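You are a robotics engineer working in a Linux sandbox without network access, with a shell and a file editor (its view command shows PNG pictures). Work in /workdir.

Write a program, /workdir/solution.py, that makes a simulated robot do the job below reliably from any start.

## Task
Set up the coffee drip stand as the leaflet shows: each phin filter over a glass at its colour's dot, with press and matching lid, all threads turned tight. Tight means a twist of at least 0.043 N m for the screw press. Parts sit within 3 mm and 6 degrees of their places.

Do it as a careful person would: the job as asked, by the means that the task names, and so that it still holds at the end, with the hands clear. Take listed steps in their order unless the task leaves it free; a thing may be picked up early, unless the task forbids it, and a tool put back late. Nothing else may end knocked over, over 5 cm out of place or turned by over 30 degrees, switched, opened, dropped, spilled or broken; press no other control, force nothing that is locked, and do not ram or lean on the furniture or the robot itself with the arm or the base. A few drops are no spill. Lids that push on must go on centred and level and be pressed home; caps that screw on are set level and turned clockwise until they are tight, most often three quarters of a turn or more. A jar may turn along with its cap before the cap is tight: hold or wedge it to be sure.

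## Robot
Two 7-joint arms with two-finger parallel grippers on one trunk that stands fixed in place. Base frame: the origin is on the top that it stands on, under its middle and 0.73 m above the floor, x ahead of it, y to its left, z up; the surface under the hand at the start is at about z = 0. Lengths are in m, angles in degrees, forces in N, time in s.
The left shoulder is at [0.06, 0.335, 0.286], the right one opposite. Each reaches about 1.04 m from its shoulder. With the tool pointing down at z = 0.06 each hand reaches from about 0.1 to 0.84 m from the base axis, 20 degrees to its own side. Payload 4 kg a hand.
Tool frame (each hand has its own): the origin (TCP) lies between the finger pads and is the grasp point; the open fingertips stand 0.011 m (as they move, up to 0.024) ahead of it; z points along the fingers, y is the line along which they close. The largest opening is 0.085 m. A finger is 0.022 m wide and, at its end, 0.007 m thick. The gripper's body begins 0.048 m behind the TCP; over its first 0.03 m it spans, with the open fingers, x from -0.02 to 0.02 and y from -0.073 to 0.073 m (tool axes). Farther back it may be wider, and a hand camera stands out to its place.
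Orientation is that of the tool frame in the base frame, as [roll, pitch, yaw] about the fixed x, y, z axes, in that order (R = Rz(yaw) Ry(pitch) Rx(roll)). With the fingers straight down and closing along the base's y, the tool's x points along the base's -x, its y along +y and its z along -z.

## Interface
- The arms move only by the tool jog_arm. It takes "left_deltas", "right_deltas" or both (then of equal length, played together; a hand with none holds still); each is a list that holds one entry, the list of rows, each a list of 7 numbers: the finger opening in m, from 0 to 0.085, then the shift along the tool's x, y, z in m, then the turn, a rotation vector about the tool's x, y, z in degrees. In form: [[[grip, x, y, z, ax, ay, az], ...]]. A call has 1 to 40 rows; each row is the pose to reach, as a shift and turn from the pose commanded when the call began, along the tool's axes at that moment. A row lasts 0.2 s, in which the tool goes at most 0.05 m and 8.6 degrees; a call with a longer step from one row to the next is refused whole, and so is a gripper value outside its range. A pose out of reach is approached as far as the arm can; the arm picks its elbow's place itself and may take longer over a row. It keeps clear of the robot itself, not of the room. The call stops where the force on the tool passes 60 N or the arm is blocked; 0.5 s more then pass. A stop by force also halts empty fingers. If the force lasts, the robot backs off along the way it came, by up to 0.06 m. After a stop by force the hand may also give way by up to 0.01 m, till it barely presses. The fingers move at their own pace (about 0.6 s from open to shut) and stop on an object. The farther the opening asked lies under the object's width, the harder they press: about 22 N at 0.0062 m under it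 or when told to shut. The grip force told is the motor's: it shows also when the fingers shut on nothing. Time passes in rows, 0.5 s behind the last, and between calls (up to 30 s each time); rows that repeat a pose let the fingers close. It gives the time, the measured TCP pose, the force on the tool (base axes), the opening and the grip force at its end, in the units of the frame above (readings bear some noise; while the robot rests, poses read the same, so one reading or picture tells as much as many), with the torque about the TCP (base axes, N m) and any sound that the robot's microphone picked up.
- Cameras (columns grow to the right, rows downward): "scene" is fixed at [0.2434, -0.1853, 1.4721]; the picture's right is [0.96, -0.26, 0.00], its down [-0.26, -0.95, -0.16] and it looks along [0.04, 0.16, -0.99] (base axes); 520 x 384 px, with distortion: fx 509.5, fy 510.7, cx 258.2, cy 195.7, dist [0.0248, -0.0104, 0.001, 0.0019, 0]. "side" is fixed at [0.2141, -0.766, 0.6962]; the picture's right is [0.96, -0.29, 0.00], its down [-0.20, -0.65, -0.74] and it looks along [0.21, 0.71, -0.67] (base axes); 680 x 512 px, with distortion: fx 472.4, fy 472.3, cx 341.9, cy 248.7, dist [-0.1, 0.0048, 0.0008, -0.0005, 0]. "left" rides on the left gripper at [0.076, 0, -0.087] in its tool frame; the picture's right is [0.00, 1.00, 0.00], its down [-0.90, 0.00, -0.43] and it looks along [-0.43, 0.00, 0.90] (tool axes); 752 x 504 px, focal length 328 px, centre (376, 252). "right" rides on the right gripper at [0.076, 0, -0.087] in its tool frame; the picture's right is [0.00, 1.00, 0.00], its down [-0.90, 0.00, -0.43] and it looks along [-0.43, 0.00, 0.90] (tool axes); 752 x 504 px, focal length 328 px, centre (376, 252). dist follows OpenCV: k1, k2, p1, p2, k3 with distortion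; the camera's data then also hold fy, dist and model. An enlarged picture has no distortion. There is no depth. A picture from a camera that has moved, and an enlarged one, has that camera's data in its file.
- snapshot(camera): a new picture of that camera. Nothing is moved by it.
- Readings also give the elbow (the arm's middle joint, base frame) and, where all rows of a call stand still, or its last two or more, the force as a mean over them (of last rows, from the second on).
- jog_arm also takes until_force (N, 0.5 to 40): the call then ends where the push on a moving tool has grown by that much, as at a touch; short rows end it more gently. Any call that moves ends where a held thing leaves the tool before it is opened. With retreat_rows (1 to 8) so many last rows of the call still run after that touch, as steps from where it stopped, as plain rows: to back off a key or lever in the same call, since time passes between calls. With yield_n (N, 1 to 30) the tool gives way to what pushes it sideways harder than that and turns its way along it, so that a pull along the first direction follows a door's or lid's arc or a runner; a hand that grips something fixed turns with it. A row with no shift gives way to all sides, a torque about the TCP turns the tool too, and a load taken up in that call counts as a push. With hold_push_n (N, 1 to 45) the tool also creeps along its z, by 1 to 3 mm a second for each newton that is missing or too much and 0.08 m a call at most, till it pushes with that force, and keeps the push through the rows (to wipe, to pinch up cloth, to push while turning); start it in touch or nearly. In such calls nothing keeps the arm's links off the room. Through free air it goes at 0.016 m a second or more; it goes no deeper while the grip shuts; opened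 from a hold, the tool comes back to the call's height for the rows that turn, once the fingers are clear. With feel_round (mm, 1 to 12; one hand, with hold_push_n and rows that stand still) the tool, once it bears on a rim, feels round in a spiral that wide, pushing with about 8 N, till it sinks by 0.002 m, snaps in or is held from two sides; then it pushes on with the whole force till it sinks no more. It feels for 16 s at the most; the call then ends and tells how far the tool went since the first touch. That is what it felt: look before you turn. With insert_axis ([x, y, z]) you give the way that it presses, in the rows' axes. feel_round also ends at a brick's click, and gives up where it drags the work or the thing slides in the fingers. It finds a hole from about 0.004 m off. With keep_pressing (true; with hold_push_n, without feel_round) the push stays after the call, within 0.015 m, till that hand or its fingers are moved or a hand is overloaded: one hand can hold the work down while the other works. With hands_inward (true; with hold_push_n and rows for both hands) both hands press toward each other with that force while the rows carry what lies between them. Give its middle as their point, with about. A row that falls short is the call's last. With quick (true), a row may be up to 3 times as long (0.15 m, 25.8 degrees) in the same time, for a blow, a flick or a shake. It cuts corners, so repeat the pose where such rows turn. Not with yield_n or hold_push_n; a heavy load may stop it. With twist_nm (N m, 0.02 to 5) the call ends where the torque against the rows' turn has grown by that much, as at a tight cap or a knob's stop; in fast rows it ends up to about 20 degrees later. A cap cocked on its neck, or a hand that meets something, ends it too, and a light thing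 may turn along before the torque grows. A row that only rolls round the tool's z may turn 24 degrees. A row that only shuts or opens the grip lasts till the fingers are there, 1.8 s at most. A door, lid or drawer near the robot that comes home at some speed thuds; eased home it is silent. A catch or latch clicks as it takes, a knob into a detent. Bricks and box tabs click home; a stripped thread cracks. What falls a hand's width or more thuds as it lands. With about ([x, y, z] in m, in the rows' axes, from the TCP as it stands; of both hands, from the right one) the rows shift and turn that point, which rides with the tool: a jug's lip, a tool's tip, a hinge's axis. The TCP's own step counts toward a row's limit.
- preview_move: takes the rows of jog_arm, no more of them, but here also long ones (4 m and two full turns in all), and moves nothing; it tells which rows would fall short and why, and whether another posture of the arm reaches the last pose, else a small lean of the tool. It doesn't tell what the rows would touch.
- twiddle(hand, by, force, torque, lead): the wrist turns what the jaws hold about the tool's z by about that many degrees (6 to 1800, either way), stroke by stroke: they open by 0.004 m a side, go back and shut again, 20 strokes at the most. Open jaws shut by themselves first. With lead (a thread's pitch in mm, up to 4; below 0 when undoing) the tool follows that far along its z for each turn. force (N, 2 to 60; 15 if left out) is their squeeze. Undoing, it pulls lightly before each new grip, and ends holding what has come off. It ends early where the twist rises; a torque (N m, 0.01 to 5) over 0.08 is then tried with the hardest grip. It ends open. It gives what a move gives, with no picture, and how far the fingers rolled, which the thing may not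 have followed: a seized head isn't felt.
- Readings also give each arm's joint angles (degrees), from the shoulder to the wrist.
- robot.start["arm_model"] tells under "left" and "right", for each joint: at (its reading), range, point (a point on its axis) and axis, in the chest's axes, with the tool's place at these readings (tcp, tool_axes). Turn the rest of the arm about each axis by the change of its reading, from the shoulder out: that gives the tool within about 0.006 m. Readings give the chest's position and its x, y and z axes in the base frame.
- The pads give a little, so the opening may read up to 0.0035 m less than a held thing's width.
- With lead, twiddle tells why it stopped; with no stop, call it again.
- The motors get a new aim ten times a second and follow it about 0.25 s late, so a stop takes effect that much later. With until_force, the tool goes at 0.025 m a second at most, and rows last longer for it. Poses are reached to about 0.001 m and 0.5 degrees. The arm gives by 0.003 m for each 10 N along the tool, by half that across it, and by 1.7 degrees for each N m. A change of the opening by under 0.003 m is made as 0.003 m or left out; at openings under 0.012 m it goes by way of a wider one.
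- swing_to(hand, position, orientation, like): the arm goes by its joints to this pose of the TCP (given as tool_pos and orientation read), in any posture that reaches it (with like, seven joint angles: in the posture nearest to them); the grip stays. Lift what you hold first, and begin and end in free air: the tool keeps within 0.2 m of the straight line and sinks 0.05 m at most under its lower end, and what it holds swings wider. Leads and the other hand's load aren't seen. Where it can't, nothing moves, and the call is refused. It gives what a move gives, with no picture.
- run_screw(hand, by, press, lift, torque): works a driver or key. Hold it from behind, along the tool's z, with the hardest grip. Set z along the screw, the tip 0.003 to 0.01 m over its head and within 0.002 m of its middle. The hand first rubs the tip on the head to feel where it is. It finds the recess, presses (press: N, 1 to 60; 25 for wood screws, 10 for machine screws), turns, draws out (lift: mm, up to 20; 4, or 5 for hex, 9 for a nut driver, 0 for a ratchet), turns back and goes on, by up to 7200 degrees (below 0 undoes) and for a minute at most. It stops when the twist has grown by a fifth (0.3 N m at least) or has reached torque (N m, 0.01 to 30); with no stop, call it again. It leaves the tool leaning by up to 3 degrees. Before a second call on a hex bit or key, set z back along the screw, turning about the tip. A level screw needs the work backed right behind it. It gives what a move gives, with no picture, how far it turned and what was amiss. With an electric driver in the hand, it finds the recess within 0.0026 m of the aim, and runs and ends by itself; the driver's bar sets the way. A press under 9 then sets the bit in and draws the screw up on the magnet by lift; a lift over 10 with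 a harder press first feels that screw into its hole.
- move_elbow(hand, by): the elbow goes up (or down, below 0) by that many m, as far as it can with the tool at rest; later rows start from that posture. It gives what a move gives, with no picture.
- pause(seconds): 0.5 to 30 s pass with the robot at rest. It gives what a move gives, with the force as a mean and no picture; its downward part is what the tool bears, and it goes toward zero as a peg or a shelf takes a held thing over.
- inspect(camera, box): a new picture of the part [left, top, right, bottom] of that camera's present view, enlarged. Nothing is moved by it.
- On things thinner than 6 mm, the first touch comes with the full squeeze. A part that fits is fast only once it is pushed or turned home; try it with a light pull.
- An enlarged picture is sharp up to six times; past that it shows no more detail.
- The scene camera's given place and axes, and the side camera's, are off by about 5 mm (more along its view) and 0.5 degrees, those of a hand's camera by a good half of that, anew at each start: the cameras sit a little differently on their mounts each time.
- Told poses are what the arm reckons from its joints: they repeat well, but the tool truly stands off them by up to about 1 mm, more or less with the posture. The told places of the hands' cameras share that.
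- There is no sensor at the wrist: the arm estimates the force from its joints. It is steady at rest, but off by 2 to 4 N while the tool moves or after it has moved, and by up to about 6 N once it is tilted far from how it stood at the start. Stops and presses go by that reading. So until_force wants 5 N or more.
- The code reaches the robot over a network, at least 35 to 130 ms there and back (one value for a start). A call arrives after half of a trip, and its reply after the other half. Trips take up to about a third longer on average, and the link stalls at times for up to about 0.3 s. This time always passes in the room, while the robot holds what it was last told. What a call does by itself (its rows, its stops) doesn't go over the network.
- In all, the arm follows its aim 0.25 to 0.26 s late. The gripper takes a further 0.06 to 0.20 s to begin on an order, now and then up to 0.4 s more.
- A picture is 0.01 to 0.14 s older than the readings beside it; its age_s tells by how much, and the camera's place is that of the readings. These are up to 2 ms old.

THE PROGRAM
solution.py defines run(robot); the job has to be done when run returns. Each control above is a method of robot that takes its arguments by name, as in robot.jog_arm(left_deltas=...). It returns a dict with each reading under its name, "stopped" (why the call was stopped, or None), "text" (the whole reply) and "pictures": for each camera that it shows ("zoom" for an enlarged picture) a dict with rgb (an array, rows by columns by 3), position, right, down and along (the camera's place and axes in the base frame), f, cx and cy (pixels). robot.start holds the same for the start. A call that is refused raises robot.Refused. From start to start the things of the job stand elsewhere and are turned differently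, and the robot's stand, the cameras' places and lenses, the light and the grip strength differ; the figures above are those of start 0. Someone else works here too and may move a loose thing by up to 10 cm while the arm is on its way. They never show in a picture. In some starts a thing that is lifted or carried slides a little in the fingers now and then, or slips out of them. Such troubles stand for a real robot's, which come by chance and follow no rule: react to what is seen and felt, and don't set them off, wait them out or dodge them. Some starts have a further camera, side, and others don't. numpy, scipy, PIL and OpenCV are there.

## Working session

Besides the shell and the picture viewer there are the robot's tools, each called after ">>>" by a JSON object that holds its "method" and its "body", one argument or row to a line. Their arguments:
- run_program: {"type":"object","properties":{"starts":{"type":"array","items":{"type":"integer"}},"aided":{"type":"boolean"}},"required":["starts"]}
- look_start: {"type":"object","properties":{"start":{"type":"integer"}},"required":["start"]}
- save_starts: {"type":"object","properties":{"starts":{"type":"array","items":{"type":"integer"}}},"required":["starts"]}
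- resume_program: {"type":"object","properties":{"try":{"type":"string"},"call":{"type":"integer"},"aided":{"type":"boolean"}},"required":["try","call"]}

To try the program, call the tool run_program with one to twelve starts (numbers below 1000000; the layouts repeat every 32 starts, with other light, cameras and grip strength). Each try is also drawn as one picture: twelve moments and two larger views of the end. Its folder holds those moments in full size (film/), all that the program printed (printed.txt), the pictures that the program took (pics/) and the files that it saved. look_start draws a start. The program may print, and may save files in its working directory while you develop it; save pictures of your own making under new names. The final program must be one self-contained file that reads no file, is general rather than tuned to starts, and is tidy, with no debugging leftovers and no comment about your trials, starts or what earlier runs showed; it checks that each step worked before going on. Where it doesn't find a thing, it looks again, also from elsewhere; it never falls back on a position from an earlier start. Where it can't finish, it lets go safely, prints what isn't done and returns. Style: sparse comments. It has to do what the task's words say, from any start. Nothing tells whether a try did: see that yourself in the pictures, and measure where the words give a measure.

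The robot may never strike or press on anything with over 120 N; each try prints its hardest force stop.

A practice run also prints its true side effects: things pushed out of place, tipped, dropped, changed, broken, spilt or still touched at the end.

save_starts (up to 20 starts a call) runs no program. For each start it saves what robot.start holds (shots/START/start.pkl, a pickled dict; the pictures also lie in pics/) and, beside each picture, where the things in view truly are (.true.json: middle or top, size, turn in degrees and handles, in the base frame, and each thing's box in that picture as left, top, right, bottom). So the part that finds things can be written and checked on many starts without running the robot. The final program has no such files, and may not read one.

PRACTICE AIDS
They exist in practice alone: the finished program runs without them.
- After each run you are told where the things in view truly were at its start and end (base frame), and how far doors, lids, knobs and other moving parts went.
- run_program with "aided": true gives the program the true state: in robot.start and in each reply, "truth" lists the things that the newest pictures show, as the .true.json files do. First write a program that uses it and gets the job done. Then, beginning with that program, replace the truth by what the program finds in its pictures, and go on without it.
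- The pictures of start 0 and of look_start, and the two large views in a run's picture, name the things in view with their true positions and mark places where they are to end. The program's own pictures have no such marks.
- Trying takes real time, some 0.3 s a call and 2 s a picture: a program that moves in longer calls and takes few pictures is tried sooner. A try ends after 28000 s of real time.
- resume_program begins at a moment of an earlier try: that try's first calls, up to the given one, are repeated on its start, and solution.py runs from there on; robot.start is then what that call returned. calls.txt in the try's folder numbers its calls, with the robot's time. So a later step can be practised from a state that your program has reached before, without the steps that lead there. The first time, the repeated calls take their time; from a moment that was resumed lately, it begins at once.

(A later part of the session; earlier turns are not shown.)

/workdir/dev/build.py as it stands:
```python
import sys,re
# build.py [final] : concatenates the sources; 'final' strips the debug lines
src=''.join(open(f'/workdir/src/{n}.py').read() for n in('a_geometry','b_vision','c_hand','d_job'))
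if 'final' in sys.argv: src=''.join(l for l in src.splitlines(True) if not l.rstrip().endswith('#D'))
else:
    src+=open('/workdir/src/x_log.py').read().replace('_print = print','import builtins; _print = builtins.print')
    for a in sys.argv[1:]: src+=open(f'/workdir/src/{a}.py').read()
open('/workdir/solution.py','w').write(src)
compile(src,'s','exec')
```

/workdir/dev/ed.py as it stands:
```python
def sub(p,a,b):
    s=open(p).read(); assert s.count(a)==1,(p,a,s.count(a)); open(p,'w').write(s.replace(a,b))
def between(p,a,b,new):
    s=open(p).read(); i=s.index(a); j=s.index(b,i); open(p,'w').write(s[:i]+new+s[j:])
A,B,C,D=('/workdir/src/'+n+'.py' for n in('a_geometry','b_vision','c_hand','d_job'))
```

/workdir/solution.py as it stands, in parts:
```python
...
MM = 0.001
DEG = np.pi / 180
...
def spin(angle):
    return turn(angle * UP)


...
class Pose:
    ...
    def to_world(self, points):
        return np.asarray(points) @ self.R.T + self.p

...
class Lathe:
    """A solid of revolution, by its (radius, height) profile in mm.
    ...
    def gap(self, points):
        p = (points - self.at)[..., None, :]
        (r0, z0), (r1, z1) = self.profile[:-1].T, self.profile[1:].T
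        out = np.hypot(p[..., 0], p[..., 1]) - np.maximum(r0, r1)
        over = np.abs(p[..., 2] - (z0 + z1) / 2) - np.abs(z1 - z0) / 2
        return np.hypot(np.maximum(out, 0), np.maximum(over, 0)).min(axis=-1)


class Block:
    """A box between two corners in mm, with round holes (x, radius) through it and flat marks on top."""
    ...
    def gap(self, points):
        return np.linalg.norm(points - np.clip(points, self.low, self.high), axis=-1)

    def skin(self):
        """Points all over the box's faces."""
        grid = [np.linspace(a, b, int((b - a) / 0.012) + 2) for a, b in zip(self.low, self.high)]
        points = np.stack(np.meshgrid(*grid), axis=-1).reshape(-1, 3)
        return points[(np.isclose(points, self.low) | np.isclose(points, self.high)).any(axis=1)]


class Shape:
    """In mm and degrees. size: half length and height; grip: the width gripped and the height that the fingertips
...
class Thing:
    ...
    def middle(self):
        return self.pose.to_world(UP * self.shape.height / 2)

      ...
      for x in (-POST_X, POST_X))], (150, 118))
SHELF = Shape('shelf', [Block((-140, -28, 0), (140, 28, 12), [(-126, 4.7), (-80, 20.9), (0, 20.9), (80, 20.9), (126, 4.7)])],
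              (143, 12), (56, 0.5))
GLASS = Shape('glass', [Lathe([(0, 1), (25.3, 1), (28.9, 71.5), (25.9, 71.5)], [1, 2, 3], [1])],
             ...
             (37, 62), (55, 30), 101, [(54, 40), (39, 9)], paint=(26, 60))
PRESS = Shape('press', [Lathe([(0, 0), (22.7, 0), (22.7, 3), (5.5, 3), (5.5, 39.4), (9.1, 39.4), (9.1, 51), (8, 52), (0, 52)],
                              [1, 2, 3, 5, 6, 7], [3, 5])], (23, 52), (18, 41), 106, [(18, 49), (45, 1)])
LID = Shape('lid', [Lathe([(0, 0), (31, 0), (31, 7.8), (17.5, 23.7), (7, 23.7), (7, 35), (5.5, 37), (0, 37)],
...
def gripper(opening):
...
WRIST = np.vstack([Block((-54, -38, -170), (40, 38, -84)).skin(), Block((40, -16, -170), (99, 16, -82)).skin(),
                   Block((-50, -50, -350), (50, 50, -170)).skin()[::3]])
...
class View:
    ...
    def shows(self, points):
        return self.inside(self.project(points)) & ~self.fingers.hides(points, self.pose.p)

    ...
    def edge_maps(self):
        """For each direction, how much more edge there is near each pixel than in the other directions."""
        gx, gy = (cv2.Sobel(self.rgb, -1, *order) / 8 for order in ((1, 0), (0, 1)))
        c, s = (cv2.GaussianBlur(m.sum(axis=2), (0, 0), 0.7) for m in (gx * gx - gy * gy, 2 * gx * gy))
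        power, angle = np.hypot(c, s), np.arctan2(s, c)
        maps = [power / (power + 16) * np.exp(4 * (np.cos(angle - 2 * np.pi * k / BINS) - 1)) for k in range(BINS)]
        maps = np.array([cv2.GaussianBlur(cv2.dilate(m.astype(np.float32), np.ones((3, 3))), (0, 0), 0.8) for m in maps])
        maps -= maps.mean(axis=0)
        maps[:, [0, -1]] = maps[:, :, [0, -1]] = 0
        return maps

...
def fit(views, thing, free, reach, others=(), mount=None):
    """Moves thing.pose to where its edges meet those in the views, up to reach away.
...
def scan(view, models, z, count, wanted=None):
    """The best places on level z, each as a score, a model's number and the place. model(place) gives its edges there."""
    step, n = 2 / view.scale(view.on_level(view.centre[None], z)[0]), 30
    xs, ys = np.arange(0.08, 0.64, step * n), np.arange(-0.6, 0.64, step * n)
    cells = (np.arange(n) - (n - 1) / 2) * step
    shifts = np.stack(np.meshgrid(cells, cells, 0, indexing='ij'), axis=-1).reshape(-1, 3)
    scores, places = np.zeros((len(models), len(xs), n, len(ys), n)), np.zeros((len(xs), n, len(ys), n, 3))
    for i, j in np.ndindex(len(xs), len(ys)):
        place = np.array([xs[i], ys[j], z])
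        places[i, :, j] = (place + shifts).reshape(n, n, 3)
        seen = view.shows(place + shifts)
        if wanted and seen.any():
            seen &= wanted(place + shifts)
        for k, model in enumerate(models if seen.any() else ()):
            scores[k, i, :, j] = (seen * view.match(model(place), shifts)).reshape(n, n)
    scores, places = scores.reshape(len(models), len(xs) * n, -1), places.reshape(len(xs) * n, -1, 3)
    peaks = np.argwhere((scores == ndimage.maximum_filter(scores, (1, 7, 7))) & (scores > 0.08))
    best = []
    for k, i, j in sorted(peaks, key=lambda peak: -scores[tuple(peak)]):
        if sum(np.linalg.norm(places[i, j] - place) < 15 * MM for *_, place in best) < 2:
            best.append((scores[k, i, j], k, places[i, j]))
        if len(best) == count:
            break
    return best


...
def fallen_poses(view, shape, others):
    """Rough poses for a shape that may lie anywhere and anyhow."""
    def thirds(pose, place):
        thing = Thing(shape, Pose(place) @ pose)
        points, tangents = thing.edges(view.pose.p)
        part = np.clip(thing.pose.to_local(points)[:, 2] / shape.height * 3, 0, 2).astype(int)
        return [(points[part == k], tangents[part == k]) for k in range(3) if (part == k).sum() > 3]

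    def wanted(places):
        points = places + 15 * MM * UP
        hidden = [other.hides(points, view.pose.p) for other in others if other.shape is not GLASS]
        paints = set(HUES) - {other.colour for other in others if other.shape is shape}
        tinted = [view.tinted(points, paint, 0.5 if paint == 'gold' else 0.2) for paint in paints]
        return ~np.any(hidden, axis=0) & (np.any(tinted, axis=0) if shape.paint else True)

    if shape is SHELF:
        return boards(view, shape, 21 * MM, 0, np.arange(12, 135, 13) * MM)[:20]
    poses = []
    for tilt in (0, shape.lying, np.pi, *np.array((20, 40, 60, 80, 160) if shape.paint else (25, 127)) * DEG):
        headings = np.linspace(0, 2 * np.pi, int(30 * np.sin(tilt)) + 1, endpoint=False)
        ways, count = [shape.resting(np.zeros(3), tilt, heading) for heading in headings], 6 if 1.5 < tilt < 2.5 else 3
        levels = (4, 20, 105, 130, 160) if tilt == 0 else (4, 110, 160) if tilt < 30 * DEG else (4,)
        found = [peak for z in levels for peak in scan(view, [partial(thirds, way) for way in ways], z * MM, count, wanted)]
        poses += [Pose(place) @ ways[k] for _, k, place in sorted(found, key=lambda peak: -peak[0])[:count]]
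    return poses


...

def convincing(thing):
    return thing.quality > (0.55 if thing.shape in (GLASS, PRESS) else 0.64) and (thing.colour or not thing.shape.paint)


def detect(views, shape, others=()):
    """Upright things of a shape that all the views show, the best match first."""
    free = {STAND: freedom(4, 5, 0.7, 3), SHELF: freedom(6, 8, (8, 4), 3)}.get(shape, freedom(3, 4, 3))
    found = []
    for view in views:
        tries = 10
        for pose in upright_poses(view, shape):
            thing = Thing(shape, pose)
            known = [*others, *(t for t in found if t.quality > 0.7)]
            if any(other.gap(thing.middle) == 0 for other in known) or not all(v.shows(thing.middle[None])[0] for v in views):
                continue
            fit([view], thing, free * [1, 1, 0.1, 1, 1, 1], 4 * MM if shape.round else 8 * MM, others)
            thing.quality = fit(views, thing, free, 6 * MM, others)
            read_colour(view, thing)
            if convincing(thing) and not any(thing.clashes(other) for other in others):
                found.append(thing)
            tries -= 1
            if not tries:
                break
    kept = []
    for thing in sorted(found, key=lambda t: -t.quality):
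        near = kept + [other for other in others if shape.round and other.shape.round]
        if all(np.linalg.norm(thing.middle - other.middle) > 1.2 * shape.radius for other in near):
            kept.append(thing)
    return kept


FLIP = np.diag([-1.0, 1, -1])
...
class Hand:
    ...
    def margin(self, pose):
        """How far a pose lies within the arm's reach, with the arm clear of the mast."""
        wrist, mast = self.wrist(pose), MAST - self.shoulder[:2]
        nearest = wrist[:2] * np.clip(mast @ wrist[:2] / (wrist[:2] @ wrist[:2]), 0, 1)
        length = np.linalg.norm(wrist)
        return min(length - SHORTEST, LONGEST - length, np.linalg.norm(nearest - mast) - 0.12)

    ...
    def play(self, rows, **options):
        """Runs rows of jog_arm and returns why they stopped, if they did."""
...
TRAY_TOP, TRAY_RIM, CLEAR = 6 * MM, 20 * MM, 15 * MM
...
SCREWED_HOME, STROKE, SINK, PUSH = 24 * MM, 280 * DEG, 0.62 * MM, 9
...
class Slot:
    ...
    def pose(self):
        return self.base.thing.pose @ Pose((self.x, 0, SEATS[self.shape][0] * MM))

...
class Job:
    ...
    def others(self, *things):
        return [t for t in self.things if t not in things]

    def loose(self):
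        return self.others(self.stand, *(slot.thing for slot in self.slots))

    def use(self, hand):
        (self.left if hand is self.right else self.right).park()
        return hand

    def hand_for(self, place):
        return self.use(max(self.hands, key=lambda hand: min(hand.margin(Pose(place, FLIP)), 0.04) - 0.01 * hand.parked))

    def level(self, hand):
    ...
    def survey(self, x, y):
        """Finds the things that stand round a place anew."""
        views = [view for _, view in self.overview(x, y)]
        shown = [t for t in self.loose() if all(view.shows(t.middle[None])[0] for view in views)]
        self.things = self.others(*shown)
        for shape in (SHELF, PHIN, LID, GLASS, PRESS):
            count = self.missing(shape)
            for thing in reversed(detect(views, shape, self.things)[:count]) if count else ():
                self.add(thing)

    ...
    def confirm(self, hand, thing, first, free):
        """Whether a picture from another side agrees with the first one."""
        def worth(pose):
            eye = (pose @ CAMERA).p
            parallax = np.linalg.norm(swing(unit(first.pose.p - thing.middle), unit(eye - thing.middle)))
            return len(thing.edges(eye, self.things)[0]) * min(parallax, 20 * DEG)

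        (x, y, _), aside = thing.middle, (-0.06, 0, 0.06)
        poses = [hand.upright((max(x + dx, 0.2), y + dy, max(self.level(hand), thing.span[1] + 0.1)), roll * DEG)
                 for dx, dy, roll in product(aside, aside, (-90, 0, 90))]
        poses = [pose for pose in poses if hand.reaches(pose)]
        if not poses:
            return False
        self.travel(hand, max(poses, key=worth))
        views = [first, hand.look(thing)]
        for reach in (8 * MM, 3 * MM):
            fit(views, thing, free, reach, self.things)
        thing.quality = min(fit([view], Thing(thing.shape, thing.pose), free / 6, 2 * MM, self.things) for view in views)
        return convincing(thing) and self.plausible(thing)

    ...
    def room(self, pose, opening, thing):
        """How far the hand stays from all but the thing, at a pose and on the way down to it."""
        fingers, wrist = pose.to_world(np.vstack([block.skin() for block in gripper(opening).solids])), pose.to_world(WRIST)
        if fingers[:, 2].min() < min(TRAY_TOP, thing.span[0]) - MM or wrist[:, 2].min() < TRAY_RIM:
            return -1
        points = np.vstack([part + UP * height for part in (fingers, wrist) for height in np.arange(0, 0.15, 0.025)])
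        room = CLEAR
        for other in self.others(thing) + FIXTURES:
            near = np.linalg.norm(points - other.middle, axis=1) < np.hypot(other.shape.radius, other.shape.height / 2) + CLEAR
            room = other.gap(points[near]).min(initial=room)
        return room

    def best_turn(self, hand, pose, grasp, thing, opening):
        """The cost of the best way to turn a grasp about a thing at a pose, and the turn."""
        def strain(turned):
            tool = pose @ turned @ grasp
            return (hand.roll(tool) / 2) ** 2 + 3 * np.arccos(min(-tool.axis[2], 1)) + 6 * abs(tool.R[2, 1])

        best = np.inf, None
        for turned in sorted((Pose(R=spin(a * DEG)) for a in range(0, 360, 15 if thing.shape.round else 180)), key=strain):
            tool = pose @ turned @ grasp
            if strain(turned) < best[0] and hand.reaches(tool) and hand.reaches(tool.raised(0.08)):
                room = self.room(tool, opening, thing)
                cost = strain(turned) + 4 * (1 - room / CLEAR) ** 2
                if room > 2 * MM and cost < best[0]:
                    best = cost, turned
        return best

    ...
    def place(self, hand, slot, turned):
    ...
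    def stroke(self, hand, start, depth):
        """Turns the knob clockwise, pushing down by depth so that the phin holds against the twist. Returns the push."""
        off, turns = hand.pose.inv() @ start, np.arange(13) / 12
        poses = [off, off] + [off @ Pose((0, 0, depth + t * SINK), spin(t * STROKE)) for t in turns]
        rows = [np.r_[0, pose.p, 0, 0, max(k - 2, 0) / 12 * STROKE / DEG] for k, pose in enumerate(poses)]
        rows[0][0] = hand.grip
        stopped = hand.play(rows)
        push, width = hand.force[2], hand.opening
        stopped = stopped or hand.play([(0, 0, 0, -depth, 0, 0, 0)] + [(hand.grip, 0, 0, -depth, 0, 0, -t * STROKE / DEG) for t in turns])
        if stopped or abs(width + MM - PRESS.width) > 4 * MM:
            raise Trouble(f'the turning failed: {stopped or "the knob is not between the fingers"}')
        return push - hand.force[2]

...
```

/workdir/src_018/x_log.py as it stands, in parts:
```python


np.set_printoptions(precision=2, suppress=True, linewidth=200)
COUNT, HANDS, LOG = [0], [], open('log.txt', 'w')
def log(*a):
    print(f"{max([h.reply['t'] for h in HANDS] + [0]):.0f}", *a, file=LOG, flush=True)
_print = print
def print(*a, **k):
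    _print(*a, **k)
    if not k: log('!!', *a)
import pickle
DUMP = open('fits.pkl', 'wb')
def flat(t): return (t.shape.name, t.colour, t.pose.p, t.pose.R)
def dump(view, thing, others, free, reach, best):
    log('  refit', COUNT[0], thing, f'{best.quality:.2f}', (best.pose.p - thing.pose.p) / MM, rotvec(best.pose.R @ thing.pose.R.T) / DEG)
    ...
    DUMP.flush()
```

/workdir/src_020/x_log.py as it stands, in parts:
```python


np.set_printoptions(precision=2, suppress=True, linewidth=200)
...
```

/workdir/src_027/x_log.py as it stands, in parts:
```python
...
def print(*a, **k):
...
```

```bash
cd /workdir; python3 - <<'E'
import sys
sys.path.insert(0,'dev')
from ed import *
sub(A,"""SHELF = Shape('shelf', [Block((-140, -28, 0), (140, 28, 12), [(-126, 4.7), (-80, 20.9), (0, 20.9), (80, 20.9), (126, 4.7)])],
              (143, 12), (56, 0.5))""",
"""SHELF = Shape('shelf', [Block((-140, -28, 0), (140, 28, 12),
                              [(-126, 4.7), (-80, 20.9), (0, 20.9), (80, 20.9), (126, 4.7)])], (143, 12), (56, 0.5))""")
sub(A,"""PRESS = Shape('press', [Lathe([(0, 0), (22.7, 0), (22.7, 3), (5.5, 3), (5.5, 39.4), (9.1, 39.4), (9.1, 51), (8, 52), (0, 52)],
                              [1, 2, 3, 5, 6, 7], [3, 5])], (23, 52), (18, 41), 106, [(18, 49), (45, 1)])""",
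"""PRESS = Shape('press', [Lathe([(0, 0), (22.7, 0), (22.7, 3), (5.5, 3), (5.5, 39.4), (9.1, 39.4), (9.1, 51), (8, 52),
                               (0, 52)], [1, 2, 3, 5, 6, 7], [3, 5])], (23, 52), (18, 41), 106, [(18, 49), (45, 1)])""")
sub(B,"""        maps = np.array([cv2.GaussianBlur(cv2.dilate(m.astype(np.float32), np.ones((3, 3))), (0, 0), 0.8) for m in maps])
""","""        maps = [cv2.dilate(m.astype(np.float32), np.ones((3, 3))) for m in maps]
        maps = np.array([cv2.GaussianBlur(m, (0, 0), 0.8) for m in maps])
""")
sub(B,'''"""The best places on level z, each as a score, a model's number and the place. model(place) gives its edges there."""''',
'''"""The best places on level z, each as a score, a model's number and the place. model(place) gives edges there."""''')
sub(B,"""        found = [peak for z in levels for peak in scan(view, [partial(thirds, way) for way in ways], z * MM, count, wanted)]
""","""        models = [partial(thirds, way) for way in ways]
        found = [peak for z in levels for peak in scan(view, models, z * MM, count, wanted)]
""")
sub(B,"""            if any(other.gap(thing.middle) == 0 for other in known) or not all(v.shows(thing.middle[None])[0] for v in views):
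""","""            if any(other.gap(thing.middle) == 0 for other in known) or not all_show(views, thing):
""")
sub(B,"""def convincing(thing):""","""def all_show(views, thing):
    return all(view.shows(thing.middle[None])[0] for view in views)


def convincing(thing):""")
sub(D,"""        shown = [t for t in self.loose() if all(view.shows(t.middle[None])[0] for view in views)]
        self.things = self.others(*shown)
""","""        self.things = self.others(*(thing for thing in self.loose() if all_show(views, thing)))
""")
sub(D,"""        return self.use(max(self.hands, key=lambda hand: min(hand.margin(Pose(place, FLIP)), 0.04) - 0.01 * hand.parked))
""","""        pose = Pose(place, FLIP)
        return self.use(max(self.hands, key=lambda hand: min(hand.margin(pose), 0.04) - 0.01 * hand.parked))
""")
sub(D,"""        thing.quality = min(fit([view], Thing(thing.shape, thing.pose), free / 6, 2 * MM, self.things) for view in views)
""","""        thing.quality = min(fit([v], Thing(thing.shape, thing.pose), free / 6, 2 * MM, self.things) for v in views)
""")
sub(D,"""        fingers, wrist = pose.to_world(np.vstack([block.skin() for block in gripper(opening).solids])), pose.to_world(WRIST)
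""","""        fingers = pose.to_world(np.vstack([block.skin() for block in gripper(opening).solids]))
        wrist = pose.to_world(WRIST)
""")
sub(D,"""            near = np.linalg.norm(points - other.middle, axis=1) < np.hypot(other.shape.radius, other.shape.height / 2) + CLEAR
""","""            extent = np.hypot(other.shape.radius, other.shape.height / 2)
            near = np.linalg.norm(points - other.middle, axis=1) < extent + CLEAR
""")
sub(D,"""        best = np.inf, None
        for turned in sorted((Pose(R=spin(a * DEG)) for a in range(0, 360, 15 if thing.shape.round else 180)), key=strain):
""","""        best, angles = (np.inf, None), range(0, 360, 15 if thing.shape.round else 180)
        for turned in sorted((Pose(R=spin(angle * DEG)) for angle in angles), key=strain):
""")
sub(D,'''"""Turns the knob clockwise, pushing down by depth so that the phin holds against the twist. Returns the push."""''',
'''"""Turns the knob clockwise, pushing down by depth so that the phin resists the twist. Returns the push."""''')
sub(D,"""        stopped = stopped or hand.play([(0, 0, 0, -depth, 0, 0, 0)] + [(hand.grip, 0, 0, -depth, 0, 0, -t * STROKE / DEG) for t in turns])
""","""        back = [(hand.grip, 0, 0, -depth, 0, 0, -t * STROKE / DEG) for t in turns]
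        stopped = stopped or hand.play([(0, 0, 0, -depth, 0, 0, 0), *back])
""")
E
python3 dev/build.py final; awk 'length>120{print FNR": "$0}' solution.py; python3 -c "
import importlib.util,sys
sp=importlib.util.spec_from_file_location('s','/workdir/solution.py'); m=importlib.util.module_from_spec(sp); sp.loader.exec_module(m); print('ok',m.run)"; diff <(cat src_027/{a_geometry,b_vision,c_hand,d_job}.py | grep -v '#D$') solution.py
```

```text
ok <function run at 0x7f3227703100>
251,252c251,252
< SHELF = Shape('shelf', [Block((-140, -28, 0), (140, 28, 12), [(-126, 4.7), (-80, 20.9), (0, 20.9), (80, 20.9), (126, 4.7)])],
<               (143, 12), (56, 0.5))
---
> SHELF = Shape('shelf', [Block((-140, -28, 0), (140, 28, 12),
>                               [(-126, 4.7), (-80, 20.9), (0, 20.9), (80, 20.9), (126, 4.7)])], (143, 12), (56, 0.5))
258,259c258,259
< PRESS = Shape('press', [Lathe([(0, 0), (22.7, 0), (22.7, 3), (5.5, 3), (5.5, 39.4), (9.1, 39.4), (9.1, 51), (8, 52), (0, 52)],
<                               [1, 2, 3, 5, 6, 7], [3, 5])], (23, 52), (18, 41), 106, [(18, 49), (45, 1)])
---
> PRESS = Shape('press', [Lathe([(0, 0), (22.7, 0), (22.7, 3), (5.5, 3), (5.5, 39.4), (9.1, 39.4), (9.1, 51), (8, 52),
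>                                (0, 52)], [1, 2, 3, 5, 6, 7], [3, 5])], (23, 52), (18, 41), 106, [(18, 49), (45, 1)])
342c342,343
<         maps = np.array([cv2.GaussianBlur(cv2.dilate(m.astype(np.float32), np.ones((3, 3))), (0, 0), 0.8) for m in maps])
---
>         maps = [cv2.dilate(m.astype(np.float32), np.ones((3, 3))) for m in maps]
>         maps = np.array([cv2.GaussianBlur(m, (0, 0), 0.8) for m in maps])
415c416
<     """The best places on level z, each as a score, a model's number and the place. model(place) gives its edges there."""
---
>     """The best places on level z, each as a score, a model's number and the place. model(place) gives edges there."""
489c490,491
<         found = [peak for z in levels for peak in scan(view, [partial(thirds, way) for way in ways], z * MM, count, wanted)]
---
>         models = [partial(thirds, way) for way in ways]
>         found = [peak for z in levels for peak in scan(view, models, z * MM, count, wanted)]
498a501,504
> def all_show(views, thing):
>     return all(view.shows(thing.middle[None])[0] for view in views)
> 
> 
512c518
<             if any(other.gap(thing.middle) == 0 for other in known) or not all(v.shows(thing.middle[None])[0] for v in views):
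---
>             if any(other.gap(thing.middle) == 0 for other in known) or not all_show(views, thing):
771c777,778
<         return self.use(max(self.hands, key=lambda hand: min(hand.margin(Pose(place, FLIP)), 0.04) - 0.01 * hand.parked))
---
>         pose = Pose(place, FLIP)
>         return self.use(max(self.hands, key=lambda hand: min(hand.margin(pose), 0.04) - 0.01 * hand.parked))
860,861c867
<         shown = [t for t in self.loose() if all(view.shows(t.middle[None])[0] for view in views)]
<         self.things = self.others(*shown)
---
>         self.things = self.others(*(thing for thing in self.loose() if all_show(views, thing)))
890c896
<         thing.quality = min(fit([view], Thing(thing.shape, thing.pose), free / 6, 2 * MM, self.things) for view in views)
---
>         thing.quality = min(fit([v], Thing(thing.shape, thing.pose), free / 6, 2 * MM, self.things) for v in views)
917c923,924
<         near = (lost or self.stand).middle[:2]
---
>         fellows = [thing for thing in self.loose() if thing.shape is slot.shape]
>         near = (lost or (fellows + [self.stand])[0]).middle[:2]
963c970,971
<         fingers, wrist = pose.to_world(np.vstack([block.skin() for block in gripper(opening).solids])), pose.to_world(WRIST)
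---
>         fingers = pose.to_world(np.vstack([block.skin() for block in gripper(opening).solids]))
>         wrist = pose.to_world(WRIST)
969c977,978
<             near = np.linalg.norm(points - other.middle, axis=1) < np.hypot(other.shape.radius, other.shape.height / 2) + CLEAR
---
>             extent = np.hypot(other.shape.radius, other.shape.height / 2)
>             near = np.linalg.norm(points - other.middle, axis=1) < extent + CLEAR
979,980c988,989
<         best = np.inf, None
<         for turned in sorted((Pose(R=spin(a * DEG)) for a in range(0, 360, 15 if thing.shape.round else 180)), key=strain):
---
>         best, angles = (np.inf, None), range(0, 360, 15 if thing.shape.round else 180)
>         for turned in sorted((Pose(R=spin(angle * DEG)) for angle in angles), key=strain):
1128c1137
<         """Turns the knob clockwise, pushing down by depth so that the phin holds against the twist. Returns the push."""
---
>         """Turns the knob clockwise, pushing down by depth so that the phin resists the twist. Returns the push."""
1135c1144,1145
<         stopped = stopped or hand.play([(0, 0, 0, -depth, 0, 0, 0)] + [(hand.grip, 0, 0, -depth, 0, 0, -t * STROKE / DEG) for t in turns])
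---
>         back = [(hand.grip, 0, 0, -depth, 0, 0, -t * STROKE / DEG) for t in turns]
>         stopped = stopped or hand.play([(0, 0, 0, -depth, 0, 0, 0), *back])
```

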